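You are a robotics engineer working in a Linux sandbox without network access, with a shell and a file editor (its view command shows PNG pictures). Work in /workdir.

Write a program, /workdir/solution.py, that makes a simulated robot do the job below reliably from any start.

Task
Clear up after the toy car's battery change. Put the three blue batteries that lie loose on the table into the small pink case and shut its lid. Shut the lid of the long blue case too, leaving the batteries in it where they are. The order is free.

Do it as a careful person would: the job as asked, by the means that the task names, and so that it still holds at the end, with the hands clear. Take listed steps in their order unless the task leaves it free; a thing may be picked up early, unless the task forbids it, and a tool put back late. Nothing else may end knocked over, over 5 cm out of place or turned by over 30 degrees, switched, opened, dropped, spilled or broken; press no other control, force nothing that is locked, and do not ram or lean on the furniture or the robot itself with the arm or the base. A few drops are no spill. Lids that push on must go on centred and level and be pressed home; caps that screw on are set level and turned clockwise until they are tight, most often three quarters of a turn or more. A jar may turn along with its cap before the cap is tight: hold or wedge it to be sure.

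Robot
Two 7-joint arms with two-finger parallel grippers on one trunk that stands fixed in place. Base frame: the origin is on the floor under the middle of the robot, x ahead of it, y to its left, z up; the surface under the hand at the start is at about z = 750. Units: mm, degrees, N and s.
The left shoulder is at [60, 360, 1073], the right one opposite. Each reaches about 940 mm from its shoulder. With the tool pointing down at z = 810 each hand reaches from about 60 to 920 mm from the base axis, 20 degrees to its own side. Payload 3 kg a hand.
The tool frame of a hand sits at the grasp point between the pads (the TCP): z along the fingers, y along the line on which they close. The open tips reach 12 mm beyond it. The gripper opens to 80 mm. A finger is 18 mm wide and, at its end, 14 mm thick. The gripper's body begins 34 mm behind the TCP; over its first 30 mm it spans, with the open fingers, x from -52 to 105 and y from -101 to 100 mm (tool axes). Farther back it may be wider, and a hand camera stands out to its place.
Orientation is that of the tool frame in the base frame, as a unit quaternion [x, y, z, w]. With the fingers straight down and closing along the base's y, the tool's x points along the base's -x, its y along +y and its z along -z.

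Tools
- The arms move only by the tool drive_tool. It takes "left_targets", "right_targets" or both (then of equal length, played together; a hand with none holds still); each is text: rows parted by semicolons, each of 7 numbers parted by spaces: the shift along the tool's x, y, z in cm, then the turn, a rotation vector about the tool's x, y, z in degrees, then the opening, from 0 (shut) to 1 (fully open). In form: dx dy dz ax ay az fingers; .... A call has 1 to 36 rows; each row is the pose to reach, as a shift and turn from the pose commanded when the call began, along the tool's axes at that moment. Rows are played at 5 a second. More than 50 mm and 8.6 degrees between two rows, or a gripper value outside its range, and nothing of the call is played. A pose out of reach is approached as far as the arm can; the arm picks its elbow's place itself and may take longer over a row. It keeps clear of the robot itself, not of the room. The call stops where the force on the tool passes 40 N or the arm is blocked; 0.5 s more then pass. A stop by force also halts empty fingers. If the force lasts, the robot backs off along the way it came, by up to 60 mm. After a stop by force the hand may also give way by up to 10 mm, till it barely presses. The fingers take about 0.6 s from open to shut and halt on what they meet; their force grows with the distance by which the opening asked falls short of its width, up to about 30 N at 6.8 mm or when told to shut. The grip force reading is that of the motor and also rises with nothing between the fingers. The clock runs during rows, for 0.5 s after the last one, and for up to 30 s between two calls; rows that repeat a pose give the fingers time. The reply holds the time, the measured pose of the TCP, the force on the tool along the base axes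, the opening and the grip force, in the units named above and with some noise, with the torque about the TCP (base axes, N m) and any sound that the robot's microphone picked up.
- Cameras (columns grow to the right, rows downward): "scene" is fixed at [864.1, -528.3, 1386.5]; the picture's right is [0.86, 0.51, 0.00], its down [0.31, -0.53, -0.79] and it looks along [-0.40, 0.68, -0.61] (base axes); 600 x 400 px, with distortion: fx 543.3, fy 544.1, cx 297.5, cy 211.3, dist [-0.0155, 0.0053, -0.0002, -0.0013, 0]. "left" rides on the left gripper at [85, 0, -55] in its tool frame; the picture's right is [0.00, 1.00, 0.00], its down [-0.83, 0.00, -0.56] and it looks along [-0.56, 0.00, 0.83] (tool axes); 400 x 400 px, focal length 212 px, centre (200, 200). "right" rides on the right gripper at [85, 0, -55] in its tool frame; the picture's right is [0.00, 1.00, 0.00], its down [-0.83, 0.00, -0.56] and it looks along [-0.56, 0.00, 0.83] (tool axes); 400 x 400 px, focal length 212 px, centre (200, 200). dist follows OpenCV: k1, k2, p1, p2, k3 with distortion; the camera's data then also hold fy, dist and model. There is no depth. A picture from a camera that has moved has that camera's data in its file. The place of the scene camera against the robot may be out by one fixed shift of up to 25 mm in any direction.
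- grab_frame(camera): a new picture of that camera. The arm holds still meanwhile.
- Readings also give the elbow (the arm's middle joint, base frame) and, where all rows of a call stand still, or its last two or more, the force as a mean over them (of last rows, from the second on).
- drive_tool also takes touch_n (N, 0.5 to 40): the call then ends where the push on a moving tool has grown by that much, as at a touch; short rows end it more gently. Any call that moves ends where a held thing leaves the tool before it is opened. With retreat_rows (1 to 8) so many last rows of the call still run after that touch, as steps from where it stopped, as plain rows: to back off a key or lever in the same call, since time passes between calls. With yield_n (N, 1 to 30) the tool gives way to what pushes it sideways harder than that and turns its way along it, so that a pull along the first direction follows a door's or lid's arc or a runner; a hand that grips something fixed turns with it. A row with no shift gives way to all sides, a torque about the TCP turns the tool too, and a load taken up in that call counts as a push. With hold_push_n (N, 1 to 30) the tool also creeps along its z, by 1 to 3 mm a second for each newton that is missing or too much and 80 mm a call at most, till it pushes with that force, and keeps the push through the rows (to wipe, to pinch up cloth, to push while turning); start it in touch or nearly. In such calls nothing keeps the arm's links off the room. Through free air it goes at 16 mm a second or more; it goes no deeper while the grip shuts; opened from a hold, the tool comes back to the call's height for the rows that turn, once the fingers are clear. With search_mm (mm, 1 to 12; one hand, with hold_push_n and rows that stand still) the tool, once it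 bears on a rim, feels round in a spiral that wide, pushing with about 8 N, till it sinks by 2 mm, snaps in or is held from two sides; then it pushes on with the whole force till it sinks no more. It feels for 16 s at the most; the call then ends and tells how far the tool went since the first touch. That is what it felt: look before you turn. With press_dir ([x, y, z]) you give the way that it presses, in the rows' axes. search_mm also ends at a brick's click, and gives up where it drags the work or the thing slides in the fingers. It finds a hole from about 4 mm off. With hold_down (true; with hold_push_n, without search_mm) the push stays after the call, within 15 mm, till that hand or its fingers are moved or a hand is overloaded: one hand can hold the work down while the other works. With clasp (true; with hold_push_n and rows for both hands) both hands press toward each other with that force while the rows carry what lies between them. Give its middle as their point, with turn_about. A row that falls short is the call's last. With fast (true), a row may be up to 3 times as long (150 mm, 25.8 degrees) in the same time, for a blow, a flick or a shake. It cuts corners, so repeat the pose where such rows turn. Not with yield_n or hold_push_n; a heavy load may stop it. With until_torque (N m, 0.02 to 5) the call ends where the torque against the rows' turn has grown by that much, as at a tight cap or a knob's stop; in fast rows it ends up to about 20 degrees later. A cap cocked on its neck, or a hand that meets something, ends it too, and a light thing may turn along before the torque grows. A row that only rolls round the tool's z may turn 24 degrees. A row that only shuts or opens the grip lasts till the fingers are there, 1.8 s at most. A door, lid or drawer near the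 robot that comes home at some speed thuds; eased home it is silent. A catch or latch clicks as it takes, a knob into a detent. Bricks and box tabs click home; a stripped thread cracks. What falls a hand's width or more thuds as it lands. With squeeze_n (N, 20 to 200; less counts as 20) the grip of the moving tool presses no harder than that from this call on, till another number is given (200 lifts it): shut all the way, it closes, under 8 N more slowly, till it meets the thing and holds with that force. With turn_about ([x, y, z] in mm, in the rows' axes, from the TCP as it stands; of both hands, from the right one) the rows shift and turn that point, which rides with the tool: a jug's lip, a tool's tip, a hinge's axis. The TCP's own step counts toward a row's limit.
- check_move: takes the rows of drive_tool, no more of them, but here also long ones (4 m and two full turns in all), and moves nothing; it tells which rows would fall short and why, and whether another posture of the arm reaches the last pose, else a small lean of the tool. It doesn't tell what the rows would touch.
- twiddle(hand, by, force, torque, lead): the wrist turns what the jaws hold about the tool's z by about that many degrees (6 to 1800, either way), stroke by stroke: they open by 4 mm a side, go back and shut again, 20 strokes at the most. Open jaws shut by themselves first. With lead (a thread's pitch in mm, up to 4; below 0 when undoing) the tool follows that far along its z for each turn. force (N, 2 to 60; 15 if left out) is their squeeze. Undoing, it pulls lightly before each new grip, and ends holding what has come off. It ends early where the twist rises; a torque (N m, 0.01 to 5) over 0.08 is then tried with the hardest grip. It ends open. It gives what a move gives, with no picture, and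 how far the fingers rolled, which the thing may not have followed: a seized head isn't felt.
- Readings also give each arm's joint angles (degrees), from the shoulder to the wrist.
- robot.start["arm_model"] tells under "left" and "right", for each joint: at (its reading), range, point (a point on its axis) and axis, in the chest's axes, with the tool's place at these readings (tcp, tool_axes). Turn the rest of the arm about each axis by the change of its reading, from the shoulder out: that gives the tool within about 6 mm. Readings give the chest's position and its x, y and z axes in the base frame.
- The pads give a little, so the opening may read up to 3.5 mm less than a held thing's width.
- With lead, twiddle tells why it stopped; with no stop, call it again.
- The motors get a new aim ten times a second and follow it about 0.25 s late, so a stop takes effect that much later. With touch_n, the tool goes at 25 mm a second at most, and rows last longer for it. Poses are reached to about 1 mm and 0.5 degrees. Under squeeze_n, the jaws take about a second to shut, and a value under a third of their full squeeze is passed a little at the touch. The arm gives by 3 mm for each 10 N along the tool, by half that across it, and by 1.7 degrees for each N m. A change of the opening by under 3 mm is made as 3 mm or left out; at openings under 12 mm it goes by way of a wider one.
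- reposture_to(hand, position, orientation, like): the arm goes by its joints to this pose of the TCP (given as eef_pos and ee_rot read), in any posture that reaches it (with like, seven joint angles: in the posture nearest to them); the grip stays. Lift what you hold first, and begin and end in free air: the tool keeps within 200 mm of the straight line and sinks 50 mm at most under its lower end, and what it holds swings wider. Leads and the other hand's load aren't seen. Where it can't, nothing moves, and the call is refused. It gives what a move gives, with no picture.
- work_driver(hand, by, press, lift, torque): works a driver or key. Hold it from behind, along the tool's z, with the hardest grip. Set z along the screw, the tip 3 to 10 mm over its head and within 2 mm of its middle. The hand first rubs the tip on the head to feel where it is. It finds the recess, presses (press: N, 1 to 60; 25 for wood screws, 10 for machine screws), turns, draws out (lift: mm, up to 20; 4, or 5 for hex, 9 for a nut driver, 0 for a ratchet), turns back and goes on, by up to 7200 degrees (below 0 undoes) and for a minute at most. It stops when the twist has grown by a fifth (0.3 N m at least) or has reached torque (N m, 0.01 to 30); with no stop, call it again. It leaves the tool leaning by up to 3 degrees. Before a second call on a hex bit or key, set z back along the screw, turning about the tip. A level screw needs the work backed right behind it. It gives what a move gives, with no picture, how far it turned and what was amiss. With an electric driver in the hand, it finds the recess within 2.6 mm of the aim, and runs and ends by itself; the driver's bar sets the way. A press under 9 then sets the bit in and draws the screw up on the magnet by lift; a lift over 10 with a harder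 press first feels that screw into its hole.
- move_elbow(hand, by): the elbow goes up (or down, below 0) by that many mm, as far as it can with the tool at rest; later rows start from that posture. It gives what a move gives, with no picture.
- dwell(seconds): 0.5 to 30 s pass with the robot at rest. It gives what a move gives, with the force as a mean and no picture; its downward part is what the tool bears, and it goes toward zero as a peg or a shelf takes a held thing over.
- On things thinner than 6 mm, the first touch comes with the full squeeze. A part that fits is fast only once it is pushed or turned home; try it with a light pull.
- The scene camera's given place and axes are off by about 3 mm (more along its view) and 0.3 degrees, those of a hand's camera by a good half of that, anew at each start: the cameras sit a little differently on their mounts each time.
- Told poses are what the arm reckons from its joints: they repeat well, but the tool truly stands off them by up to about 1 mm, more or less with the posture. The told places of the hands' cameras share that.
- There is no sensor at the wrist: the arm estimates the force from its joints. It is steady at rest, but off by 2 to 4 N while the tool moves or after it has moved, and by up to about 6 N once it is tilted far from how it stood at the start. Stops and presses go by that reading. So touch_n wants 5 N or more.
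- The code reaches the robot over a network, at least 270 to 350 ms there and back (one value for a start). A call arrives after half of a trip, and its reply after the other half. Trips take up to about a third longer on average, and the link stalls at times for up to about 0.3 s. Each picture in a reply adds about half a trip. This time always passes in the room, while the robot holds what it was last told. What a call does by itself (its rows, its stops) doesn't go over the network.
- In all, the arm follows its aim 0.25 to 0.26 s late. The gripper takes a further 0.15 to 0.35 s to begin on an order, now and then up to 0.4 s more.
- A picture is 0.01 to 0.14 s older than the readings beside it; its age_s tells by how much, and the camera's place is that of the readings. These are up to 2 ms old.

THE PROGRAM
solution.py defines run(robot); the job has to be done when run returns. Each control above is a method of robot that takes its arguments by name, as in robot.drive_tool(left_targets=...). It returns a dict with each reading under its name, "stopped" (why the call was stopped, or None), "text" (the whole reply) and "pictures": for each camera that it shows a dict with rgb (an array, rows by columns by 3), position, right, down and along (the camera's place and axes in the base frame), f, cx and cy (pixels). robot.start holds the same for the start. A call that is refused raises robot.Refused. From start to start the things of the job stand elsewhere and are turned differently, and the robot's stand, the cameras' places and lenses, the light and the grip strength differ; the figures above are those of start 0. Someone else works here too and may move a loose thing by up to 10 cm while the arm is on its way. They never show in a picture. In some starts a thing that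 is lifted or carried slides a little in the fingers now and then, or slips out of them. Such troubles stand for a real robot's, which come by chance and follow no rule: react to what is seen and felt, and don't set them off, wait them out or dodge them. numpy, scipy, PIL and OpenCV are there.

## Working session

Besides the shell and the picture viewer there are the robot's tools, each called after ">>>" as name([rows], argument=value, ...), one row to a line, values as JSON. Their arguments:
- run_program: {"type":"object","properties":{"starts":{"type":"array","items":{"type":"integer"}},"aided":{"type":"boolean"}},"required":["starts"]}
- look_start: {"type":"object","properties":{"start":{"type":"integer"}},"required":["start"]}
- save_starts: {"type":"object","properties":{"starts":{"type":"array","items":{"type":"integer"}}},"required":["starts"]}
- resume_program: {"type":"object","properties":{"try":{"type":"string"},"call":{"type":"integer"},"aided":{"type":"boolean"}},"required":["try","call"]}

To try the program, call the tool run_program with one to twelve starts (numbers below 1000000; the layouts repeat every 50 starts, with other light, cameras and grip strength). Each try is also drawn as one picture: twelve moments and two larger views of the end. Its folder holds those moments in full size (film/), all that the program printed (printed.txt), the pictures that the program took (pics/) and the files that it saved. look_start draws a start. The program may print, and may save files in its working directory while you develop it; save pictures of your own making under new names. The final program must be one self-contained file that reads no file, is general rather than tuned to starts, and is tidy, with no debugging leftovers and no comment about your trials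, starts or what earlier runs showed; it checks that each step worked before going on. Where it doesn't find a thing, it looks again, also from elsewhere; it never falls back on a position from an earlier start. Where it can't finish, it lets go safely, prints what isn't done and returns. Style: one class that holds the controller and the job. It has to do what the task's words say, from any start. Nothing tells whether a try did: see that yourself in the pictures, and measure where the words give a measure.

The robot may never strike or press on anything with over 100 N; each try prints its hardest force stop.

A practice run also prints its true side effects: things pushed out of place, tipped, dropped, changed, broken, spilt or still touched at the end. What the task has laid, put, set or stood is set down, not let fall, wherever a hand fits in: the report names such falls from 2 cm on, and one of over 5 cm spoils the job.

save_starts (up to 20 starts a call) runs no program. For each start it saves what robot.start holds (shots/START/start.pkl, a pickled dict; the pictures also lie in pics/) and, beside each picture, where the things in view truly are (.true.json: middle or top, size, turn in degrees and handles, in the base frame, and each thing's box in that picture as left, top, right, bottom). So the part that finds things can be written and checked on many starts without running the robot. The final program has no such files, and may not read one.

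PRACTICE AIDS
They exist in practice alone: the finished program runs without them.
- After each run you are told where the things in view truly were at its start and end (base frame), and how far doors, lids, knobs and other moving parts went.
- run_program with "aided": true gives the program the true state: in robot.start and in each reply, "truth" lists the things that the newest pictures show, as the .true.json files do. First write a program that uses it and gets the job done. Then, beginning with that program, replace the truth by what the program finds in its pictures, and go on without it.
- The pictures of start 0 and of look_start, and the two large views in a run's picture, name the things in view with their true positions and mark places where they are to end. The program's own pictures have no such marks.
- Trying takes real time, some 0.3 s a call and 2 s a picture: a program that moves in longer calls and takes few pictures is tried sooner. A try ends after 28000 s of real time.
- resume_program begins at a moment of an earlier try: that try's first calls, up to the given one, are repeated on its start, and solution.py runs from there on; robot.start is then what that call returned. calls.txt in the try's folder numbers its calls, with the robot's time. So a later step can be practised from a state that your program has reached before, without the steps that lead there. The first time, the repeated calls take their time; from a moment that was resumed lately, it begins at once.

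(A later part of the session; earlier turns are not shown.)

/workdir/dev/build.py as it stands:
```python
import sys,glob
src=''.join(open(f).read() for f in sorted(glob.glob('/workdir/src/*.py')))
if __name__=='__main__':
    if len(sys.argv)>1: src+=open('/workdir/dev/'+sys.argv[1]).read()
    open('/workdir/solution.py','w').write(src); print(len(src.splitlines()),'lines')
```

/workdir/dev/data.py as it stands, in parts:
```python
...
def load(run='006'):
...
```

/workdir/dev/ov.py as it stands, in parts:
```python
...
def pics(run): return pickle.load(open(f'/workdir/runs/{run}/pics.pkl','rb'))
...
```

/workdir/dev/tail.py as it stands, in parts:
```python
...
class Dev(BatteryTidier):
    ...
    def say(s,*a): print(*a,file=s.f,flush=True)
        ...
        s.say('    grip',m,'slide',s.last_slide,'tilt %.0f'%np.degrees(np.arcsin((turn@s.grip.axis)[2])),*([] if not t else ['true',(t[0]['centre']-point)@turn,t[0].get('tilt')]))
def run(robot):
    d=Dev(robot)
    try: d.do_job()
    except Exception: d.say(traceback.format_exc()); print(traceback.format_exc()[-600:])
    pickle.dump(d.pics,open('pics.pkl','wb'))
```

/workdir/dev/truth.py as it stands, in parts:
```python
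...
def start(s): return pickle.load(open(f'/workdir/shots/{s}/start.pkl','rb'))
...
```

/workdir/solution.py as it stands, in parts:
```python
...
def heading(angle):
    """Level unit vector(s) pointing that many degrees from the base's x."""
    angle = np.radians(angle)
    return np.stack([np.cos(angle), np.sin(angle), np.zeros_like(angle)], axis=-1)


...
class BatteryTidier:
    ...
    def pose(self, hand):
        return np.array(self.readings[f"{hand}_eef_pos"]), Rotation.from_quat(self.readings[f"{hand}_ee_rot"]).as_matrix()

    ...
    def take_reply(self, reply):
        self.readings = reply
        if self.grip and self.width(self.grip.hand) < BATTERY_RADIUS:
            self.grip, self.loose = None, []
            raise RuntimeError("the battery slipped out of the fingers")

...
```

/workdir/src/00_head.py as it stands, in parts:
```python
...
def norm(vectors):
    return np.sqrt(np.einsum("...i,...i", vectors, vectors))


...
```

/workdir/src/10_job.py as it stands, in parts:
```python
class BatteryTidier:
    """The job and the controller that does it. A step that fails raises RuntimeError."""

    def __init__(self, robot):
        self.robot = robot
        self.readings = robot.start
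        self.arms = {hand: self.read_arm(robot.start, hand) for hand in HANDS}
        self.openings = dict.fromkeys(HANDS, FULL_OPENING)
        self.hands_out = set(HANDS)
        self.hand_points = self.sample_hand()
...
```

>>> run_program(starts=[79,51,55,57,59,69,71,78], aided=true)

```text
start 79: the program ran to its end; ended at 237 s after 87 calls; force stops 0; side effects: none; picture: runs/012_start79/film.png
truly, at the start (base frame, mm): toy car battery middle [733.0, 264.0, 757.0], turned 168.0 degrees; pink case top [805.0, -31.0, 754.0], turned -102.0 degrees; toy car battery middle [595.0, 274.0, 757.0], turned -58.0 degrees; toy car battery middle [666.0, 284.0, 757.0], turned 1.0 degrees; pink case lid middle [854.0, -41.0, 818.0], turned to 90.0 degrees (shut 0.0, open 95.0); blue case lid middle [663.0, -250.0, 808.0], turned to 90.0 degrees (shut 0.0, open 95.0); new battery middle [600.0, -184.0, 761.0], turned -88.0 degrees; new battery middle [616.0, -186.0, 761.0], turned -91.0 degrees; new battery middle [633.0, -192.0, 761.0], turned 94.0 degrees; blue case middle [620.0, -250.0, 760.0], turned -90.0 degrees; plush bee middle [817.0, 367.0, 778.0]; reverse button middle [747.0, 483.0, 777.0], slid to -0.0 (shut 0.0, open 2.0); remote control middle [712.0, 490.0, 763.0], turned -86.0 degrees; forward button middle [746.0, 500.0, 777.0], slid to -0.0 (shut 0.0, open 2.0); pink case middle [805.0, -31.0, 761.0], turned -102.0 degrees; rear wheel pair middle [894.0, -391.0, 764.0], turned to -0.0 degrees (shut 0.0, open 360.0)
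truly, at the end (base frame, mm): toy car battery middle [804.0, -40.0, 761.0], turned 168.0 degrees; pink case top [805.0, -32.0, 754.0], turned -102.0 degrees; toy car battery middle [809.0, -6.0, 761.0], turned -12.0 degrees; toy car battery middle [794.0, -75.0, 761.0], turned 172.0 degrees; pink case lid middle [804.0, -31.0, 777.0], turned to -0.0 degrees (shut 0.0, open 95.0); blue case lid middle [619.0, -250.0, 775.0], turned to -0.0 degrees (shut 0.0, open 95.0)
truly, parts that move: pink case lid turns from 0 (shut) to 95 (open) degrees: 90 at the start, -0 to 90 on the way, -0 at the end; blue case lid turns from 0 (shut) to 95 (open) degrees: 90 at the start, -0 to 90 on the way, -0 at the end; reverse button slides from 0 (shut) to 2 (open) mm: -0 at the start, -0 to -0 on the way, -0 at the end; forward button slides from 0 (shut) to 2 (open) mm: -0 at the start, -0 to -0 on the way, -0 at the end; rear wheel pair turns from 0 (shut) to 360 (open) degrees: -0 at the start, -0 to -0 on the way, -0 at the end; front wheel pair turns from 0 (shut) to 360 (open) degrees: -0 at the start, -0 to -0 on the way, -0 at the end; test button slides from 0 (shut) to 3 (open) mm: -0 at the start, -0 to -0 on the way, -0 at the end; clear case lid turns from 0 (shut) to 95 (open) degrees: -0 at the start, -0 to -0 on the way, -0 at the end
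Done: batteries packed, both lids shut.

start 51: the program ran to its end; ended at 246 s after 86 calls; force stops 0; side effects: none; picture: runs/012_start51/film.png
truly, at the start (base frame, mm): toy car battery middle [858.0, 103.0, 757.0], turned -17.0 degrees; pink case top [544.0, 1.0, 754.0], turned -101.0 degrees; toy car battery middle [463.0, 135.0, 757.0], turned -69.0 degrees; toy car battery middle [457.0, 223.0, 757.0], turned 64.0 degrees; pink case lid middle [593.0, -9.0, 818.0], turned to 90.0 degrees (shut 0.0, open 95.0); blue case lid middle [563.0, -250.0, 808.0], turned to 90.0 degrees (shut 0.0, open 95.0); blue case middle [520.0, -250.0, 760.0], turned -90.0 degrees; new battery middle [533.0, -192.0, 761.0], turned 94.0 degrees; new battery middle [516.0, -186.0, 761.0], turned -91.0 degrees; new battery middle [500.0, -184.0, 761.0], turned -88.0 degrees; plush bee middle [717.0, 367.0, 778.0]; pink case middle [544.0, 1.0, 761.0], turned -101.0 degrees; reverse button middle [647.0, 484.0, 777.0], slid to -0.0 (shut 0.0, open 2.0)
truly, at the end (base frame, mm): toy car battery middle [539.0, -22.0, 761.0], turned -11.0 degrees; pink case top [545.0, 1.0, 754.0], turned -101.0 degrees; toy car battery middle [551.0, 32.0, 761.0], turned 169.0 degrees; toy car battery middle [556.0, 46.0, 761.0], turned -11.0 degrees; pink case lid middle [544.0, 1.0, 777.0], turned to -0.0 degrees (shut 0.0, open 95.0); blue case lid middle [519.0, -250.0, 775.0], turned to -0.0 degrees (shut 0.0, open 95.0); plastic pot plant middle [614.0, 584.0, 823.0], turned -90.0 degrees; remote control middle [612.0, 490.0, 763.0], turned -86.0 degrees; blue case middle [520.0, -250.0, 760.0], turned -90.0 degrees
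truly, parts that move: pink case lid turns from 0 (shut) to 95 (open) degrees: 90 at the start, -0 to 90.1 on the way, -0 at the end; blue case lid turns from 0 (shut) to 95 (open) degrees: 90 at the start, -0 to 90 on the way, -0 at the end; reverse button slides from 0 (shut) to 2 (open) mm: -0 at the start, -0 to -0 on the way, -0 at the end; clear case lid turns from 0 (shut) to 95 (open) degrees: -0 at the start, -0 to -0 on the way, -0 at the end; forward button slides from 0 (shut) to 2 (open) mm: -0 at the start, -0 to -0 on the way, -0 at the end; front wheel pair turns from 0 (shut) to 360 (open) degrees: -0 at the start, -0 to -0 on the way, -0 at the end; test button slides from 0 (shut) to 3 (open) mm: -0 at the start, -0 to -0 on the way, -0 at the end; rear wheel pair turns from 0 (shut) to 360 (open) degrees: -0 at the start, -0 to -0 on the way, -0 at the end
Done: batteries packed, both lids shut.

start 55: the program ran to its end; ended at 274 s after 86 calls; force stops 0; side effects: none; picture: runs/012_start55/film.png
truly, at the start (base frame, mm): toy car battery middle [645.0, 71.0, 757.0], turned 166.0 degrees; pink case top [513.0, 8.0, 754.0], turned -3.0 degrees; toy car battery middle [747.0, 206.0, 757.0], turned -106.0 degrees; toy car battery middle [355.0, 141.0, 757.0], turned 151.0 degrees; pink case lid middle [516.0, 58.0, 818.0], turned to 90.0 degrees (shut 0.0, open 95.0); blue case lid middle [513.0, -200.0, 808.0], turned to 90.0 degrees (shut 0.0, open 95.0); rear wheel pair middle [708.0, -270.0, 764.0], turned to -0.0 degrees (shut 0.0, open 360.0); radio car middle [763.0, -270.0, 778.0], turned -90.0 degrees; front wheel pair middle [820.0, -270.0, 764.0], turned to -0.0 degrees (shut 0.0, open 360.0); new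 battery middle [483.0, -142.0, 761.0], turned 94.0 degrees; blue case middle [470.0, -200.0, 760.0], turned -90.0 degrees; new battery middle [466.0, -136.0, 761.0], turned -91.0 degrees; plush bee middle [667.0, 417.0, 778.0]; new battery middle [450.0, -134.0, 761.0], turned -88.0 degrees; test button middle [798.0, -448.0, 773.0], slid to -0.0 (shut 0.0, open 3.0); pink case middle [513.0, 8.0, 761.0], turned -3.0 degrees
truly, at the end (base frame, mm): toy car battery middle [559.0, 1.0, 761.0], turned 88.0 degrees; pink case top [514.0, 7.0, 754.0], turned -3.0 degrees; toy car battery middle [490.0, 3.0, 761.0], turned 87.0 degrees; toy car battery middle [544.0, 0.0, 761.0], turned 91.0 degrees; pink case lid middle [514.0, 6.0, 777.0], turned to -0.0 degrees (shut 0.0, open 95.0); blue case lid middle [470.0, -200.0, 775.0], turned to -0.0 degrees (shut 0.0, open 95.0); remote control middle [562.0, 540.0, 763.0], turned -86.0 degrees; notebook middle [580.0, -530.0, 756.0], turned -6.0 degrees; plastic pot plant middle [564.0, 634.0, 823.0], turned -90.0 degrees; plush bee middle [667.0, 417.0, 778.0]
truly, parts that move: pink case lid turns from 0 (shut) to 95 (open) degrees: 90 at the start, -0 to 90 on the way, -0 at the end; blue case lid turns from 0 (shut) to 95 (open) degrees: 90 at the start, -0 to 90 on the way, -0 at the end; rear wheel pair turns from 0 (shut) to 360 (open) degrees: -0 at the start, -0 to -0 on the way, -0 at the end; front wheel pair turns from 0 (shut) to 360 (open) degrees: -0 at the start, -0 to -0 on the way, -0 at the end; test button slides from 0 (shut) to 3 (open) mm: -0 at the start, -0 to -0 on the way, -0 at the end; reverse button slides from 0 (shut) to 2 (open) mm: -0 at the start, -0 to -0 on the way, -0 at the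 end; forward button slides from 0 (shut) to 2 (open) mm: -0 at the start, -0 to -0 on the way, -0 at the end; clear case lid turns from 0 (shut) to 95 (open) degrees: -0 at the start, -0 to -0 on the way, -0 at the end
Done: batteries packed, both lids shut.

start 57: the program ran to its end; ended at 236 s after 86 calls; force stops 0; side effects: none; picture: runs/012_start57/film.png
truly, at the start (base frame, mm): toy car battery middle [634.0, 4.0, 757.0], turned -63.0 degrees; pink case top [768.0, 151.0, 754.0], turned -90.0 degrees; toy car battery middle [560.0, 274.0, 757.0], turned 75.0 degrees; toy car battery middle [542.0, 194.0, 757.0], turned -72.0 degrees; pink case lid middle [818.0, 151.0, 818.0], turned to 90.0 degrees (shut 0.0, open 95.0); blue case lid middle [663.0, -250.0, 808.0], turned to 90.0 degrees (shut 0.0, open 95.0); pink case middle [768.0, 151.0, 761.0], turned -90.0 degrees; new battery middle [633.0, -192.0, 761.0], turned 94.0 degrees; new battery middle [616.0, -186.0, 761.0], turned -91.0 degrees; new battery middle [600.0, -184.0, 761.0], turned -88.0 degrees; blue case middle [620.0, -250.0, 760.0], turned -90.0 degrees; plush bee middle [817.0, 367.0, 778.0]; rear wheel pair middle [824.0, -320.0, 764.0], turned to -0.0 degrees (shut 0.0, open 360.0); reverse button middle [747.0, 483.0, 777.0], slid to -0.0 (shut 0.0, open 2.0); remote control middle [712.0, 490.0, 763.0], turned -86.0 degrees; forward button middle [746.0, 500.0, 777.0], slid to -0.0 (shut 0.0, open 2.0)
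truly, at the end (base frame, mm): toy car battery middle [766.0, 104.0, 761.0], turned 0.0 degrees; pink case top [769.0, 150.0, 754.0], turned -90.0 degrees; toy car battery middle [767.0, 122.0, 761.0], turned -180.0 degrees; toy car battery middle [767.0, 173.0, 761.0], turned 0.0 degrees; pink case lid middle [767.0, 150.0, 777.0], turned to -0.0 degrees (shut 0.0, open 95.0); blue case lid middle [620.0, -250.0, 775.0], turned to -0.0 degrees (shut 0.0, open 95.0)
truly, parts that move: pink case lid turns from 0 (shut) to 95 (open) degrees: 90 at the start, -0 to 90.1 on the way, -0 at the end; blue case lid turns from 0 (shut) to 95 (open) degrees: 90 at the start, -0 to 90 on the way, -0 at the end; rear wheel pair turns from 0 (shut) to 360 (open) degrees: -0 at the start, -0 to -0 on the way, -0 at the end; reverse button slides from 0 (shut) to 2 (open) mm: -0 at the start, -0 to -0 on the way, -0 at the end; forward button slides from 0 (shut) to 2 (open) mm: -0 at the start, -0 to -0 on the way, -0 at the end; front wheel pair turns from 0 (shut) to 360 (open) degrees: -0 at the start, -0 to -0 on the way, -0 at the end; test button slides from 0 (shut) to 3 (open) mm: -0 at the start, -0 to -0 on the way, -0 at the end; clear case lid turns from 0 (shut) to 95 (open) degrees: -0 at the start, -0 to -0 on the way, -0 at the end
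Done: batteries packed, both lids shut.

start 59: the program ran to its end; ended at 278 s after 86 calls; force stops 0; side effects: none; picture: runs/012_start59/film.png
truly, at the start (base frame, mm): toy car battery middle [677.0, -48.0, 757.0], turned -44.0 degrees; pink case top [742.0, 141.0, 754.0], turned 44.0 degrees; toy car battery middle [520.0, 118.0, 757.0], turned 156.0 degrees; toy car battery middle [456.0, 1.0, 757.0], turned 89.0 degrees; pink case lid middle [708.0, 177.0, 818.0], turned to 90.0 degrees (shut 0.0, open 95.0); blue case lid middle [613.0, -250.0, 808.0], turned to 90.0 degrees (shut 0.0, open 95.0); new battery middle [583.0, -192.0, 761.0], turned 94.0 degrees; new battery middle [566.0, -186.0, 761.0], turned -91.0 degrees; new battery middle [550.0, -184.0, 761.0], turned -88.0 degrees; blue case middle [570.0, -250.0, 760.0], turned -90.0 degrees; pink case middle [742.0, 141.0, 761.0], turned 44.0 degrees; rear wheel pair middle [775.0, -320.0, 764.0], turned to -0.0 degrees (shut 0.0, open 360.0); radio car middle [830.0, -320.0, 778.0], turned -90.0 degrees; plush bee middle [767.0, 367.0, 778.0]; front wheel pair middle [887.0, -320.0, 764.0], turned to -0.0 degrees (shut 0.0, open 360.0); reverse button middle [696.0, 484.0, 777.0], slid to -0.0 (shut 0.0, open 2.0)
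truly, at the end (base frame, mm): toy car battery middle [755.0, 146.0, 761.0], turned 134.0 degrees; pink case top [750.0, 149.0, 754.0], turned 45.0 degrees; toy car battery middle [779.0, 174.0, 761.0], turned 146.0 degrees; toy car battery middle [735.0, 128.0, 761.0], turned -46.0 degrees; pink case lid middle [751.0, 148.0, 777.0], turned to -0.0 degrees (shut 0.0, open 95.0); blue case lid middle [570.0, -250.0, 775.0], turned to -0.0 degrees (shut 0.0, open 95.0)
truly, parts that move: pink case lid turns from 0 (shut) to 95 (open) degrees: 90 at the start, -0 to 90.1 on the way, -0 at the end; blue case lid turns from 0 (shut) to 95 (open) degrees: 90 at the start, -0 to 90 on the way, -0 at the end; rear wheel pair turns from 0 (shut) to 360 (open) degrees: -0 at the start, -0 to -0 on the way, -0 at the end; front wheel pair turns from 0 (shut) to 360 (open) degrees: -0 at the start, -0 to -0 on the way, -0 at the end; reverse button slides from 0 (shut) to 2 (open) mm: -0 at the start, -0 to -0 on the way, -0 at the end; forward button slides from 0 (shut) to 2 (open) mm: -0 at the start, -0 to -0 on the way, -0 at the end; test button slides from 0 (shut) to 3 (open) mm: -0 at the start, -0 to -0 on the way, -0 at the end; clear case lid turns from 0 (shut) to 95 (open) degrees: -0 at the start, -0 to -0 on the way, -0 at the end
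Done: batteries packed, both lids shut.

start 69: the program ran to its end; ended at 246 s after 86 calls; force stops 0; side effects: none; picture: runs/012_start69/film.png
truly, at the start (base frame, mm): toy car battery middle [728.0, 218.0, 757.0], turned 2.0 degrees; pink case top [670.0, 28.0, 754.0], turned 73.0 degrees; toy car battery middle [829.0, 31.0, 757.0], turned -148.0 degrees; toy car battery middle [527.0, 115.0, 757.0], turned 67.0 degrees; pink case lid middle [622.0, 43.0, 818.0], turned to 90.0 degrees (shut 0.0, open 95.0); blue case lid middle [663.0, -300.0, 808.0], turned to 90.0 degrees (shut 0.0, open 95.0); new battery middle [600.0, -234.0, 761.0], turned -88.0 degrees; new battery middle [616.0, -236.0, 761.0], turned -91.0 degrees; new battery middle [633.0, -242.0, 761.0], turned 94.0 degrees; blue case middle [620.0, -300.0, 760.0], turned -90.0 degrees; pink case middle [670.0, 28.0, 761.0], turned 73.0 degrees; plush bee middle [817.0, 317.0, 778.0]; reverse button middle [747.0, 433.0, 777.0], slid to -0.0 (shut 0.0, open 2.0); remote control middle [712.0, 440.0, 763.0], turned -86.0 degrees; forward button middle [745.0, 450.0, 777.0], slid to -0.0 (shut 0.0, open 2.0); plastic pot plant middle [714.0, 534.0, 823.0], turned -90.0 degrees
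truly, at the end (base frame, mm): toy car battery middle [663.0, -18.0, 761.0], turned 163.0 degrees; pink case top [672.0, 27.0, 754.0], turned 73.0 degrees; toy car battery middle [681.0, 49.0, 761.0], turned -16.0 degrees; toy car battery middle [674.0, 19.0, 761.0], turned -18.0 degrees; pink case lid middle [673.0, 27.0, 777.0], turned to -0.0 degrees (shut 0.0, open 95.0); blue case lid middle [620.0, -300.0, 775.0], turned to -0.0 degrees (shut 0.0, open 95.0)
truly, parts that move: pink case lid turns from 0 (shut) to 95 (open) degrees: 90 at the start, -0 to 90 on the way, -0 at the end; blue case lid turns from 0 (shut) to 95 (open) degrees: 90 at the start, -0 to 90 on the way, -0 at the end; reverse button slides from 0 (shut) to 2 (open) mm: -0 at the start, -0 to -0 on the way, -0 at the end; forward button slides from 0 (shut) to 2 (open) mm: -0 at the start, -0 to -0 on the way, -0 at the end; front wheel pair turns from 0 (shut) to 360 (open) degrees: -0 at the start, -0 to -0 on the way, -0 at the end; test button slides from 0 (shut) to 3 (open) mm: -0 at the start, -0 to -0 on the way, -0 at the end; clear case lid turns from 0 (shut) to 95 (open) degrees: -0 at the start, -0 to -0 on the way, -0 at the end
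Done: batteries packed, both lids shut.

start 71: the program ran to its end; ended at 281 s after 85 calls; force stops 0; side effects: none; picture: runs/012_start71/film.png
truly, at the start (base frame, mm): toy car battery middle [570.0, 54.0, 757.0], turned 99.0 degrees; pink case top [701.0, -25.0, 754.0], turned 112.0 degrees; toy car battery middle [640.0, 169.0, 757.0], turned -169.0 degrees; toy car battery middle [541.0, -77.0, 757.0], turned -150.0 degrees; pink case lid middle [655.0, -44.0, 818.0], turned to 90.0 degrees (shut 0.0, open 95.0); blue case lid middle [713.0, -300.0, 808.0], turned to 90.0 degrees (shut 0.0, open 95.0); blue case middle [670.0, -300.0, 760.0], turned -90.0 degrees; new battery middle [650.0, -234.0, 761.0], turned -88.0 degrees; new battery middle [666.0, -236.0, 761.0], turned -91.0 degrees; new battery middle [683.0, -242.0, 761.0], turned 94.0 degrees; pink case middle [701.0, -25.0, 761.0], turned 112.0 degrees; rear wheel pair middle [795.0, -370.0, 764.0], turned to -0.0 degrees (shut 0.0, open 360.0); radio car middle [850.0, -370.0, 778.0], turned -90.0 degrees; front wheel pair middle [907.0, -370.0, 764.0], turned to -0.0 degrees (shut 0.0, open 360.0); notebook middle [780.0, -630.0, 756.0], turned -6.0 degrees; plush bee middle [867.0, 317.0, 778.0]
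truly, at the end (base frame, mm): toy car battery middle [717.0, -47.0, 761.0], turned -166.0 degrees; pink case top [702.0, -24.0, 754.0], turned 112.0 degrees; toy car battery middle [706.0, -14.0, 761.0], turned 23.0 degrees; toy car battery middle [692.0, 16.0, 761.0], turned 29.0 degrees; pink case lid middle [703.0, -24.0, 777.0], turned to -0.0 degrees (shut 0.0, open 95.0); blue case lid middle [669.0, -300.0, 775.0], turned to -0.0 degrees (shut 0.0, open 95.0)
truly, parts that move: pink case lid turns from 0 (shut) to 95 (open) degrees: 90 at the start, -0 to 90 on the way, -0 at the end; blue case lid turns from 0 (shut) to 95 (open) degrees: 90 at the start, -0 to 90 on the way, -0 at the end; rear wheel pair turns from 0 (shut) to 360 (open) degrees: -0 at the start, -0 to -0 on the way, -0 at the end; front wheel pair turns from 0 (shut) to 360 (open) degrees: -0 at the start, -0 to -0 on the way, -0 at the end; reverse button slides from 0 (shut) to 2 (open) mm: -0 at the start, -0 to -0 on the way, -0 at the end; forward button slides from 0 (shut) to 2 (open) mm: -0 at the start, -0 to -0 on the way, -0 at the end
Done: batteries packed, both lids shut.

start 78: the program ran to its end; ended at 231 s after 86 calls; force stops 0; side effects: none; picture: runs/012_start78/film.png
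truly, at the start (base frame, mm): toy car battery middle [862.0, 158.0, 757.0], turned 72.0 degrees; pink case top [693.0, 15.0, 754.0], turned -45.0 degrees; toy car battery middle [853.0, 268.0, 757.0], turned 2.0 degrees; toy car battery middle [503.0, 91.0, 757.0], turned -170.0 degrees; pink case lid middle [728.0, 50.0, 818.0], turned to 90.0 degrees (shut 0.0, open 95.0); blue case lid middle [613.0, -250.0, 808.0], turned to 90.0 degrees (shut 0.0, open 95.0); new battery middle [550.0, -184.0, 761.0], turned -88.0 degrees; new battery middle [566.0, -186.0, 761.0], turned -91.0 degrees; new battery middle [583.0, -192.0, 761.0], turned 94.0 degrees; blue case middle [570.0, -250.0, 760.0], turned -90.0 degrees; pink case middle [693.0, 15.0, 761.0], turned -45.0 degrees; plush bee middle [767.0, 367.0, 778.0]; rear wheel pair middle [844.0, -283.0, 764.0], turned to -0.0 degrees (shut 0.0, open 360.0); remote control middle [662.0, 490.0, 763.0], turned -86.0 degrees
truly, at the end (base frame, mm): toy car battery middle [678.0, 31.0, 761.0], turned 45.0 degrees; pink case top [695.0, 14.0, 754.0], turned -45.0 degrees; toy car battery middle [699.0, 4.0, 761.0], turned 45.0 degrees; toy car battery middle [726.0, -19.0, 761.0], turned 47.0 degrees; pink case lid middle [694.0, 13.0, 777.0], turned to -0.0 degrees (shut 0.0, open 95.0); blue case lid middle [569.0, -250.0, 775.0], turned to -0.0 degrees (shut 0.0, open 95.0)
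truly, parts that move: pink case lid turns from 0 (shut) to 95 (open) degrees: 90 at the start, -0 to 90 on the way, -0 at the end; blue case lid turns from 0 (shut) to 95 (open) degrees: 90 at the start, -0 to 90 on the way, -0 at the end; rear wheel pair turns from 0 (shut) to 360 (open) degrees: -0 at the start, -0 to -0 on the way, -0 at the end; reverse button slides from 0 (shut) to 2 (open) mm: -0 at the start, -0 to -0 on the way, -0 at the end; forward button slides from 0 (shut) to 2 (open) mm: -0 at the start, -0 to -0 on the way, -0 at the end; front wheel pair turns from 0 (shut) to 360 (open) degrees: -0 at the start, -0 to -0 on the way, -0 at the end; test button slides from 0 (shut) to 3 (open) mm: -0 at the start, -0 to -0 on the way, -0 at the end; clear case lid turns from 0 (shut) to 95 (open) degrees: -0 at the start, -0 to -0 on the way, -0 at the end
Done: batteries packed, both lids shut.
```

```bash
cd /workdir/dev; cat > jumps.py <<'E'
import pickle,sys,glob,numpy as np
for f in sorted(glob.glob('/workdir/runs/%s*/pics.pkl'%sys.argv[1])):
    P=pickle.load(open(f,'rb')); seen=[]; out=[]
    for k,r in enumerate(P):
        for t in r.get('truth') or []:
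            if 'centre' in t and not (t['name']=='toy car battery' and t['centre'][2]>759) and 'lid' not in t['name']:
                if not any(n==t['name'] and np.linalg.norm(np.subtract(c,t['centre']))<6 for n,c in seen):
                    seen.append((t['name'],t['centre']))
                    if sum(n==t['name'] for n,c in seen)>(3 if t['name'].endswith('battery') else 1): out.append('%d:%s%s'%(k,t['name'],[int(x) for x in t['centre'][:2]]))
    if out: print(f.split('/')[-2],*out)
E
python jumps.py 0; W=200 ./lg 012_start59 'put down battery 2' 0 17; grep -h 'grip \[' ../runs/012*/log.txt | awk '{print}' | sed 's/.*slide//' | awk -F'[][]' '{n=split($2,a," "); s=sqrt(a[1]^2+a[2]^2+a[3]^2); if (s>2.5) print s,$0}' | head -20
```

```text
007_start0 43:toy car battery[466, 240]
008_start26 18:toy car battery[538, -2] 28:toy car battery[501, 0]
008_start3 23:toy car battery[539, -1]
009_start24 11:pink case[796, 25] 12:pink case[828, -21] 13:pink case[380, 484] 14:pink case[379, 472] 15:pink case[396, 355] 16:pink case[614, 405] 17:pink case[694, 158] 18:pink case[403, 123] 19:pink case[377, 492] 23:pink case[553, 288] 24:pink case[714, 291] 25:pink case[487, 83] 26:pink case[382, 497] 29:pink case[394, 376] 30:pink case[617, 422] 31:pink case[685, 133] 32:pink case[410, 97] 33:pink case[383, 505] 35:pink case[383, 487] 37:pink case[544, 289] 38:pink case[716, 306] 39:pink case[494, 71] 40:pink case[384, 473] 43:pink case[397, 363] 44:pink case[611, 427] 45:pink case[694, 150] 46:pink case[404, 122] 47:pink case[387, 498]
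009_start26 18:toy car battery[541, 1] 28:toy car battery[501, 2]
009_start8 11:pink case[817, 75] 21:pink case[823, 77]
011_start18 11:pink case[796, -42]
011_start24 11:pink case[785, 36]
011_start4 24:toy car battery[498, -80]
012_start59 18:pink case[747, 147]
== put down battery 2
 PLAN left [737.7 125.1 771.2] [134 -15 6] cost 3.7 open 14 drop 2.2 pink cpu 6.5
#50 repos l 170.3 [738.2, 125.3, 939.7] [134 -15 6] F [-0.9, -0.9, -1.1] w 12.8 
#51 pic16 left
 grip [-0.5 0 8.5] slide [ 0.1 0.1 -0.2] tilt 5 true [-1.4 0.5 8.3] 9
 refit pink [742.1 143.3 133.5 90 ] true [742 141 134 90] match 0.81
 loose [456.7 1.9 90 ] packed [763.6 154.1 149.1] 0.96/0.85 true [736 128 932 134 9] [761 154 761 149 7] [456 1 757 89 0]
#52 drive l 177.0 [737.4, 124.6, 835.1] [133 -15 6] F [0.0, 0.4, 1.0] w 12.8 
#53 pic17 left
 grip [-0.5 0 8.5] slide [-0 -0.1 -0.1] tilt 5 true [-1.5 0.8 7.7] 9
 refit pink [741.8 143.3 133.5 90 ] true [742 141 134 90] match 0.57
 loose [456.7 1.9 90 ] packed [763.5 154.6 148.5] 0.79/0.43 true [735 127 828 134 9] [761 154 761 149 7] [456 1 757 89 0]
#54 drive l 182.2 [737.5, 124.2, 771.3] [133 -15 6] F [-2.5, -0.4, 3.3] w 12.8 
#55 drive l 184.4 [754.4, 140.2, 772.5] [133 -15 6] F [-2.2, -0.7, -0.3] w 12.8 
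#56 drive l 186.1 [754.5, 140.5, 772.5] [133 -15 6] F [-2.1, -0.6, -0.3] w 18.9 
#57 drive l 189.0 [753.9, 141.3, 937.8] [133 -15 6] F [-1.3, -0.3, -0.8] w 18.9 
#58 pic18 left
 refit pink [746.6 149.4 134.1 90 ] true [747 147 134 90] match 0.76
2.51595  [1.1 1.6 1.6] tilt -0 true [-0.7 -0.3  9. ] 2
6.23298  [1.1 2.  5.8] tilt 5 true [0.7 0.4 7.9] 10
2.60384  [1.1 1.9 1.4] tilt -0 true [-0.5  0.3  9.6] 6
2.94279  [1.6 2.1 1.3] tilt -0 true [1.6 0.8 9.8] 1
2.98998  [1.3 2.3 1.4] tilt -0 true [1.9 0.2 9.1] 1
4.65618  [0.4 0.6 4.6] tilt 12 true [1.  0.2 9.6] 2
2.78568  [1.4 2.4 0.2] tilt 10 true [-0.7  1.1  8.6] 12
2.73679  [1.8 2.  0.5] tilt 10 true [-0.6  0.7  8.2] 12
2.70924  [1.1 1.8 1.7] tilt 0 true [-0.3 -0.7 10.3] 1
2.7313  [0.4 1.7 2.1] tilt 2 true [ 0.3 -0.  12.4] 4
5.21344  [-0.6 -0.9  5.1] tilt 2 true [ 2.3  0.6 10.9] 11
5.03389  [-1.  -1.5  4.7] tilt 7 true [-0.6  0.1 12.8] 8
2.51595  [0.8 1.3 2. ] tilt 15 true [1.  0.4 6.7] 15
3.29545  [0.7 2.6 1.9] tilt 15 true [ 0.6 -0.   8.3] 15
```

```bash
cd /workdir/dev; cp tail.py fault.py; python - <<'E'
s=open('fault.py').read()
s=s.replace('''def run(robot):
    d=Dev(robot)''','''class Faulty(Dev):
    """Development only: pretends that things were moved, and lets batteries slip."""
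    def __init__(s,robot):
        super().__init__(robot); s.rng=np.random.default_rng(int(robot.start['pictures']['left']['rgb'].sum())); s.used=Counter()
    def chance(s,tag,p,n=1):
        if s.used[tag]<n and s.rng.random()<p:
            s.used[tag]+=1; s.say('FAULT',tag); return True
    def jolt(s,lo=30,hi=100):
        d=heading(s.rng.uniform(0,360))*s.rng.uniform(lo,hi); s.say('FAULT by',d); return d
    def survey(s):
        super().survey()
        if s.surveys==1:
            if s.chance('blue moved',.5): s.cases['blue']=s.cases['blue']+[*s.jolt()[:2],s.rng.uniform(-20,20),0]
            if s.chance('pink moved',.3): s.cases['pink']=s.cases['pink']+[*s.jolt()[:2],s.rng.uniform(-30,30),0]
    def pick_up(s):
        if s.chance('batteries moved',.4): s.loose=[b+[*s.jolt()[:2],s.rng.uniform(-40,40)] for b in s.loose]
        super().pick_up()
        if s.grip and s.chance('pink moved later',.25):
            d=s.jolt(); s.cases['pink']=s.cases['pink']+[*d[:2],0,0]; s.packed=[b+d for b in s.packed]
    def close_in(s,make,sight):
        p=super().close_in(make,sight)
        if not s.grip and hasattr(p,'width') and s.chance('late battery',.2): p.path=p.path+s.jolt(25,45)
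        return p
    def swing(s,hand,point,turn,joints=None):
        if s.grip and s.grip.hand==hand and s.chance('slip',.3):
            if s.rng.random()<.6:
                here=s.pose(hand)[0]; mid=here+(point-here)*s.rng.uniform(.2,1.)
                s.robot.reposture_to(hand=hand,position=mid.tolist(),orientation=Rotation.from_matrix(turn).as_quat().tolist())
            s.robot.drive_tool(**{hand+'_targets':'0 0 0 0 0 0 0.3; 0 0 0 0 0 0 0.3'})
            s.take_reply(s.robot.drive_tool(**{hand+'_targets':'0 0 0 0 0 0 0; 0 0 0 0 0 0 0'}))
        super().swing(hand,point,turn,joints)
def run(robot):
    d=Faulty(robot)''')
open('fault.py','w').write(s)
E
python build.py fault.py; python -c "
import ast;ast.parse(open('/workdir/solution.py').read())"
```

```text
1255 lines
```

>>> run_program(starts=[102,110,115,122], aided=true)

```text
start 102: the program ran to its end; ended at 294 s after 114 calls; force stops 0; side effects: old cell was dropped, not set down; picture: runs/013_start102/film.png
truly, at the start (base frame, mm): toy car battery middle [591.0, 173.0, 757.0], turned 41.0 degrees; pink case top [698.0, 71.0, 754.0], turned 179.0 degrees; toy car battery middle [485.0, 237.0, 757.0], turned 86.0 degrees; toy car battery middle [454.0, 57.0, 757.0], turned 113.0 degrees; pink case lid middle [697.0, 21.0, 818.0], turned to 90.0 degrees (shut 0.0, open 95.0); blue case lid middle [613.0, -200.0, 808.0], turned to 90.0 degrees (shut 0.0, open 95.0); blue case middle [570.0, -200.0, 760.0], turned -90.0 degrees; new battery middle [583.0, -142.0, 761.0], turned 94.0 degrees; new battery middle [566.0, -136.0, 761.0], turned -91.0 degrees; new battery middle [550.0, -134.0, 761.0], turned -88.0 degrees; rear wheel pair middle [752.0, -270.0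, 764.0], turned to -0.0 degrees (shut 0.0, open 360.0); radio car middle [807.0, -270.0, 778.0], turned -90.0 degrees; pink case middle [698.0, 71.0, 761.0], turned 179.0 degrees; front wheel pair middle [864.0, -270.0, 764.0], turned to -0.0 degrees (shut 0.0, open 360.0); notebook middle [680.0, -530.0, 756.0], turned -6.0 degrees
truly, at the end (base frame, mm): toy car battery middle [738.0, 54.0, 761.0], turned -104.0 degrees; pink case top [699.0, 70.0, 754.0], turned 179.0 degrees; toy car battery middle [709.0, 71.0, 761.0], turned 89.0 degrees; toy car battery middle [674.0, 77.0, 761.0], turned 87.0 degrees; pink case lid middle [699.0, 71.0, 777.0], turned to -0.0 degrees (shut 0.0, open 95.0); blue case lid middle [569.0, -200.0, 775.0], turned to -0.0 degrees (shut 0.0, open 95.0)
truly, parts that move: pink case lid turns from 0 (shut) to 95 (open) degrees: 90 at the start, -0 to 90.2 on the way, -0 at the end; blue case lid turns from 0 (shut) to 95 (open) degrees: 90 at the start, -0 to 90 on the way, -0 at the end; rear wheel pair turns from 0 (shut) to 360 (open) degrees: -0 at the start, -0 to -0 on the way, -0 at the end; front wheel pair turns from 0 (shut) to 360 (open) degrees: -0 at the start, -0 to -0 on the way, -0 at the end; reverse button slides from 0 (shut) to 2 (open) mm: -0 at the start, -0 to -0 on the way, -0 at the end; forward button slides from 0 (shut) to 2 (open) mm: -0 at the start, -0 to -0 on the way, -0 at the end
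Could not put down battery 1: the battery slipped out of the fingers
Done: batteries packed, both lids shut.

start 110: the program ran to its end; ended at 322 s after 123 calls; force stops 0; side effects: none; picture: runs/013_start110/film.png
truly, at the start (base frame, mm): toy car battery middle [638.0, 283.0, 757.0], turned 118.0 degrees; pink case top [688.0, 75.0, 754.0], turned -139.0 degrees; toy car battery middle [577.0, 325.0, 757.0], turned -12.0 degrees; toy car battery middle [480.0, 156.0, 757.0], turned 12.0 degrees; pink case lid middle [721.0, 37.0, 818.0], turned to 90.0 degrees (shut 0.0, open 95.0); blue case lid middle [613.0, -200.0, 808.0], turned to 90.0 degrees (shut 0.0, open 95.0); blue case middle [570.0, -200.0, 760.0], turned -90.0 degrees; new battery middle [583.0, -142.0, 761.0], turned 94.0 degrees; new battery middle [566.0, -136.0, 761.0], turned -91.0 degrees; new battery middle [550.0, -134.0, 761.0], turned -88.0 degrees; rear wheel pair middle [716.0, -270.0, 764.0], turned to -0.0 degrees (shut 0.0, open 360.0); radio car middle [771.0, -270.0, 778.0], turned -90.0 degrees; front wheel pair middle [828.0, -270.0, 764.0], turned to -0.0 degrees (shut 0.0, open 360.0); pink case middle [688.0, 75.0, 761.0], turned -139.0 degrees; notebook middle [680.0, -530.0, 756.0], turned -6.0 degrees; test button middle [898.0, -448.0, 773.0], slid to -0.0 (shut 0.0, open 3.0)
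truly, at the end (base frame, mm): toy car battery middle [671.0, 58.0, 761.0], turned 131.0 degrees; pink case top [689.0, 75.0, 754.0], turned -139.0 degrees; toy car battery middle [724.0, 105.0, 761.0], turned 131.0 degrees; toy car battery middle [709.0, 91.0, 761.0], turned 131.0 degrees; pink case lid middle [688.0, 76.0, 777.0], turned to -0.0 degrees (shut 0.0, open 95.0); blue case lid middle [570.0, -200.0, 775.0], turned to -0.0 degrees (shut 0.0, open 95.0)
truly, parts that move: pink case lid turns from 0 (shut) to 95 (open) degrees: 90 at the start, -0 to 90.1 on the way, -0 at the end; blue case lid turns from 0 (shut) to 95 (open) degrees: 90 at the start, -0 to 90 on the way, -0 at the end; rear wheel pair turns from 0 (shut) to 360 (open) degrees: -0 at the start, -0 to -0 on the way, -0 at the end; front wheel pair turns from 0 (shut) to 360 (open) degrees: -0 at the start, -0 to -0 on the way, -0 at the end; test button slides from 0 (shut) to 3 (open) mm: -0 at the start, -0 to -0 on the way, -0 at the end; reverse button slides from 0 (shut) to 2 (open) mm: -0 at the start, -0 to -0 on the way, -0 at the end; forward button slides from 0 (shut) to 2 (open) mm: -0 at the start, -0 to -0 on the way, -0 at the end
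Could not put down battery 1: the battery slipped out of the fingers
Done: batteries packed, both lids shut.

start 115: the program ran to its end; ended at 364 s after 138 calls; force stops 0; side effects: none; picture: runs/013_start115/film.png
truly, at the start (base frame, mm): toy car battery middle [632.0, 129.0, 757.0], turned 161.0 degrees; pink case top [705.0, -30.0, 754.0], turned 151.0 degrees; toy car battery middle [492.0, 91.0, 757.0], turned 68.0 degrees; toy car battery middle [507.0, 187.0, 757.0], turned -23.0 degrees; pink case lid middle [681.0, -74.0, 818.0], turned to 90.0 degrees (shut 0.0, open 95.0); blue case lid middle [663.0, -250.0, 808.0], turned to 90.0 degrees (shut 0.0, open 95.0); blue case middle [620.0, -250.0, 760.0], turned -90.0 degrees; new battery middle [600.0, -184.0, 761.0], turned -88.0 degrees; new battery middle [616.0, -186.0, 761.0], turned -91.0 degrees; new battery middle [633.0, -192.0, 761.0], turned 94.0 degrees; radio car middle [779.0, -320.0, 778.0], turned -90.0 degrees; pink case middle [705.0, -30.0, 761.0], turned 151.0 degrees; plush bee middle [817.0, 367.0, 778.0]; front wheel pair middle [836.0, -320.0, 764.0], turned to -0.0 degrees (shut 0.0, open 360.0)
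truly, at the end (base frame, mm): toy car battery middle [746.0, -52.0, 761.0], turned 61.0 degrees; pink case top [706.0, -30.0, 754.0], turned 151.0 degrees; toy car battery middle [716.0, -32.0, 761.0], turned 60.0 degrees; toy car battery middle [684.0, -16.0, 761.0], turned 60.0 degrees; pink case lid middle [707.0, -29.0, 777.0], turned to -0.0 degrees (shut 0.0, open 95.0); blue case lid middle [619.0, -250.0, 775.0], turned to -0.0 degrees (shut 0.0, open 95.0)
truly, parts that move: pink case lid turns from 0 (shut) to 95 (open) degrees: 90 at the start, -0 to 90.1 on the way, -0 at the end; blue case lid turns from 0 (shut) to 95 (open) degrees: 90 at the start, -0 to 90 on the way, -0 at the end; front wheel pair turns from 0 (shut) to 360 (open) degrees: -0 at the start, -0 to -0 on the way, -0 at the end; reverse button slides from 0 (shut) to 2 (open) mm: -0 at the start, -0 to -0 on the way, -0 at the end; forward button slides from 0 (shut) to 2 (open) mm: -0 at the start, -0 to -0 on the way, -0 at the end; rear wheel pair turns from 0 (shut) to 360 (open) degrees: -0 at the start, -0 to -0 on the way, -0 at the end; test button slides from 0 (shut) to 3 (open) mm: -0 at the start, -0 to -0 on the way, -0 at the end; clear case lid turns from 0 (shut) to 95 (open) degrees: -0 at the start, -0 to -0 on the way, -0 at the end
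Could not put down battery 1: the battery slipped out of the fingers
Done: batteries packed, both lids shut.

start 122: the program ran to its end; ended at 243 s after 88 calls; force stops 0; side effects: old cell was dropped, not set down; picture: runs/013_start122/film.png
truly, at the start (base frame, mm): toy car battery middle [769.0, 133.0, 757.0], turned -179.0 degrees; pink case top [455.0, 39.0, 754.0], turned -57.0 degrees; toy car battery middle [720.0, 64.0, 757.0], turned -16.0 degrees; toy car battery middle [494.0, 155.0, 757.0], turned 179.0 degrees; pink case lid middle [497.0, 66.0, 818.0], turned to 90.0 degrees (shut 0.0, open 95.0); blue case lid middle [613.0, -250.0, 808.0], turned to 90.0 degrees (shut 0.0, open 95.0); plush bee middle [767.0, 367.0, 778.0]; new battery middle [550.0, -184.0, 761.0], turned -88.0 degrees; new battery middle [566.0, -186.0, 761.0], turned -91.0 degrees; blue case middle [570.0, -250.0, 760.0], turned -90.0 degrees; new battery middle [583.0, -192.0, 761.0], turned 94.0 degrees; reverse button middle [697.0, 483.0, 777.0], slid to -0.0 (shut 0.0, open 2.0); remote control middle [662.0, 490.0, 763.0], turned -86.0 degrees; forward button middle [696.0, 500.0, 777.0], slid to -0.0 (shut 0.0, open 2.0); plastic pot plant middle [664.0, 584.0, 823.0], turned -90.0 degrees; plush lamb middle [848.0, 495.0, 778.0]
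truly, at the end (base frame, mm): toy car battery middle [769.0, 133.0, 757.0], turned -179.0 degrees; pink case top [421.0, 62.0, 754.0], turned -55.0 degrees; toy car battery middle [410.0, 76.0, 761.0], turned 34.0 degrees; toy car battery middle [428.0, 49.0, 761.0], turned 35.0 degrees; pink case lid middle [464.0, 92.0, 817.0], turned to 93.5 degrees (shut 0.0, open 95.0); blue case lid middle [570.0, -250.0, 775.0], turned to -0.0 degrees (shut 0.0, open 95.0)
truly, parts that move: pink case lid turns from 0 (shut) to 95 (open) degrees: 90 at the start, 90 to 94.5 on the way, 93.5 at the end; blue case lid turns from 0 (shut) to 95 (open) degrees: 90 at the start, -0 to 90 on the way, -0 at the end; reverse button slides from 0 (shut) to 2 (open) mm: -0 at the start, -0 to -0 on the way, -0 at the end; forward button slides from 0 (shut) to 2 (open) mm: -0 at the start, -0 to -0 on the way, -0 at the end; rear wheel pair turns from 0 (shut) to 360 (open) degrees: -0 at the start, -0 to -0 on the way, -0 at the end; front wheel pair turns from 0 (shut) to 360 (open) degrees: -0 at the start, -0 to -0 on the way, -0 at the end; test button slides from 0 (shut) to 3 (open) mm: -0 at the start, -0 to -0 on the way, -0 at the end
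Could not put down battery 2: the battery slipped out of the fingers
Could not pick up battery 3: neither hand could lay it in the case
Could not pick up battery 3: neither hand could lay it in the case
Could not pick up battery 3: neither hand could lay it in the case
Could not pick up battery 3: neither hand could lay it in the case
Could not pick up battery 3: neither hand could lay it in the case
Not done: the pink case is not shut; only 2 of 3 batteries were seen in the pink case
```

```bash
cd /workdir/dev; for s in 102 110 115 122; do echo "-- $s"; W=120 ./lg 013_start$s 'FAULT|PLAN|!!|^== |STOP' | grep -v '^--' | sed 's/ drive / /; s/cpu.*//; s/open.*drop/d/; s/RuntimeError//' | tr '\n' ';' | sed 's/;==/\n==/g; s/; PLAN/ P/g; s/\.[0-9]\([] ]\)/\1/g'; echo; done
```

```text
-- 102
== find the things;FAULT pink moved;FAULT by [ 58 -42 0 ]
== shut the blue case P right [ 642 -199 839 ] [-180 0 -0] cost 0 d 0 
== pick up battery 1 P left [591 174 766] [-139 -20 -0] cost 0 d 0 ;FAULT pink moved later;FAULT by [81 46 0 ]
== put down battery 1 P left [849 87 773] [-51 -30 -0] cost 3 d 4 pink  P left [722 75 774] [-91 -25 -0] cost 1 d 2 pink ;FAULT slip;!! put down battery 1 ('the battery slipped out of the fingers')
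== find the things
== pick up battery 2;FAULT batteries moved;FAULT by [ 34 -77 0 ];FAULT by [-60 30 0 ] P left [486 -19 766] [-41 -20 -0] cost 0 d 0  P left [425 269 766] [-133 -20 -0] cost 0 d 0  P left [484 239 766] [-95 -20 -0] cost 0 d 0 
== put down battery 2 P left [680 76 770 ] [-91 -20 -0] cost 1 d 0 pink ;#80 l 201 [680.2, 75.0, 769] [-90 -20 0] F [1.7, 0.2, 4] w 12 STOP12
== pick up battery 3 P left [451 58 765] [-65 -10 -0] cost 0 d 0 ;FAULT late battery;FAULT by [ 3 -26 0 ]
== put down battery 3 P left [671 56 784] [-91 -30 -12] cost 4 d 7 pink 
== shut the pink case P left [696 -11 851] [-91 0 -0] cost 0 d 0 
== withdraw the left hand;
-- 110
== find the things;FAULT blue moved;FAULT by [-6 45 0 ]
== shut the blue case P right [ 637 -138 839 ] [13 0 -0] cost 0 d 0  P right [ 644 -199 839 ] [-0 0 -0] cost 0 d 0 
== pick up battery 1;FAULT batteries moved;FAULT by [68 11 0 ];FAULT by [82 44 0 ];FAULT by [-22 43 0 ] P left [565 199 766] [-152 -20 -0] cost 0 d 0  P left [580 322 766] [169 -20 -0] cost 0 d 0 ;FAULT pink moved later;FAULT by [17 47 0 ]
== put down battery 1 P left [719 139 770] [-49 -20 -0] cost 1 d 0 pink ;FAULT slip;!! put down battery 1 ('the battery slipped out of the fingers')
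== find the things
== pick up battery 1 P left [587 321 766] [169 -20 -0] cost 0 d 0 
== put down battery 1 P left [701 91 770] [-49 -20 -0] cost 1 d 0 pink 
== pick up battery 2 P left [483 155 766] [-168 -20 -0] cost 0 d 0 
== put down battery 2 P left [673 67 770] [-49 -20 -0] cost 0 d 0 pink 
== pick up battery 3 P left [637 283 766] [-60 -20 -0] cost 0 d 0 
== put down battery 3 P left [668 62 769] [-49 -20 -0] cost 1 d 0 pink 
== shut the pink case P left [742 12 851] [-49 0 -0] cost 0 d 0 
== withdraw the left hand;
-- 115
== find the things;FAULT blue moved;FAULT by [-87 -16 0 ]
== shut the blue case P right [ 601 -243 839 ] [18 0 -0] cost 0 d 0  P right [ 693 -249 839 ] [-0 0 -0] cost 0 d 0 
== pick up battery 1 P left [632 129 765] [161 -10 -0] cost 0 d 0 
== put down battery 1 P left [724 -33 773] [-120 -20 -6] cost 2 d 4 pink ;FAULT slip;!! put down battery 1 ('the battery slipped out of the fingers')
== find the things
== pick up battery 1;FAULT batteries moved;FAULT by [-59 53 0 ];FAULT by [ 6 43 0 ];FAULT by [-43 72 0 ] P left [464 261 765] [-171 -10 -0] cost 0 d 0  P left [671 274 765] [-81 -10 -0] cost 0 d 0  P left [730 220 765] [-90 -10 -0] cost 0 d 0 ;FAULT pink moved later;FAULT by [-48 -23 0 ]
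== put down battery 1 P left [678 -58 772] [-120 -20 -0] cost 2 d 4 pink  P left [725 -34 771 ] [-120 -20 -6] cost 2 d 0 pink ;#86 l 215 [724.7, -34.8, 771] [-120 -20 -6] F [0.3, -1.3, 1] w 13 STOP12
== pick up battery 2 P left [492 93 765] [-110 -10 -0] cost 1 d 0 
== put down battery 2 P left [697 -19 773] [-120 -20 -0] cost 2 d 4 pink 
== pick up battery 3 P left [499 138 766] [-124 -20 -0] cost 0 d 0  P left [508 186 766] [158 -20 -0] cost 0 d 0 
== put down battery 3 P left [688 -14 769] [-120 -20 0] cost 1 d 0 pink 
== shut the pink case P left [ 665 -100 851] [-119 0 -0] cost 0 d 0 
== withdraw the left hand;
-- 122
== find the things;FAULT blue moved;FAULT by [36 -3 0 ]
== shut the blue case P right [ 678 -234 839 ] [14 0 -0] cost 0 d 0  P right [ 644 -248 839 ] [-180 0 -0] cost 0 d 0 
== pick up battery 1 P right [716 64 766] [-17 -20 -0] cost 0 d 0 
== put down battery 1 P right [439 51 770] [ 34 -20 -0] cost 1 d 0 pink ;#43 r 112 [440.0, 53.7, 770] [ 33 -20 0] F [-1.0, -2.4, 1] w 13 STOP12
== pick up battery 2 P right [495 157 766] [-155 -20 -0] cost 1 d 0 
== put down battery 2 P right [459 24 770] [ 34 -20 -0] cost 0 d 0 pink  P right [460 25 774] [ 34 -20 -0] cost 1 d 1 pink ;FAULT slip;!! put down battery 2 ('the battery slipped out of the fingers')
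== find the things
== pick up battery 3;FAULT batteries moved;FAULT by [-34 80 0 ] P right [478 92 856] [124 0 -0] cost 0 d 0 
== pick up battery 3;!! pick up battery 3 ('neither hand could lay it in the case')
== pick up battery 3;!! pick up battery 3 ('neither hand could lay it in the case')
== pick up battery 3;!! pick up battery 3 ('neither hand could lay it in the case')
== pick up battery 3;!! pick up battery 3 ('neither hand could lay it in the case')
== pick up battery 3;!! pick up battery 3 ('neither hand could lay it in the case')
== withdraw the right hand;
```

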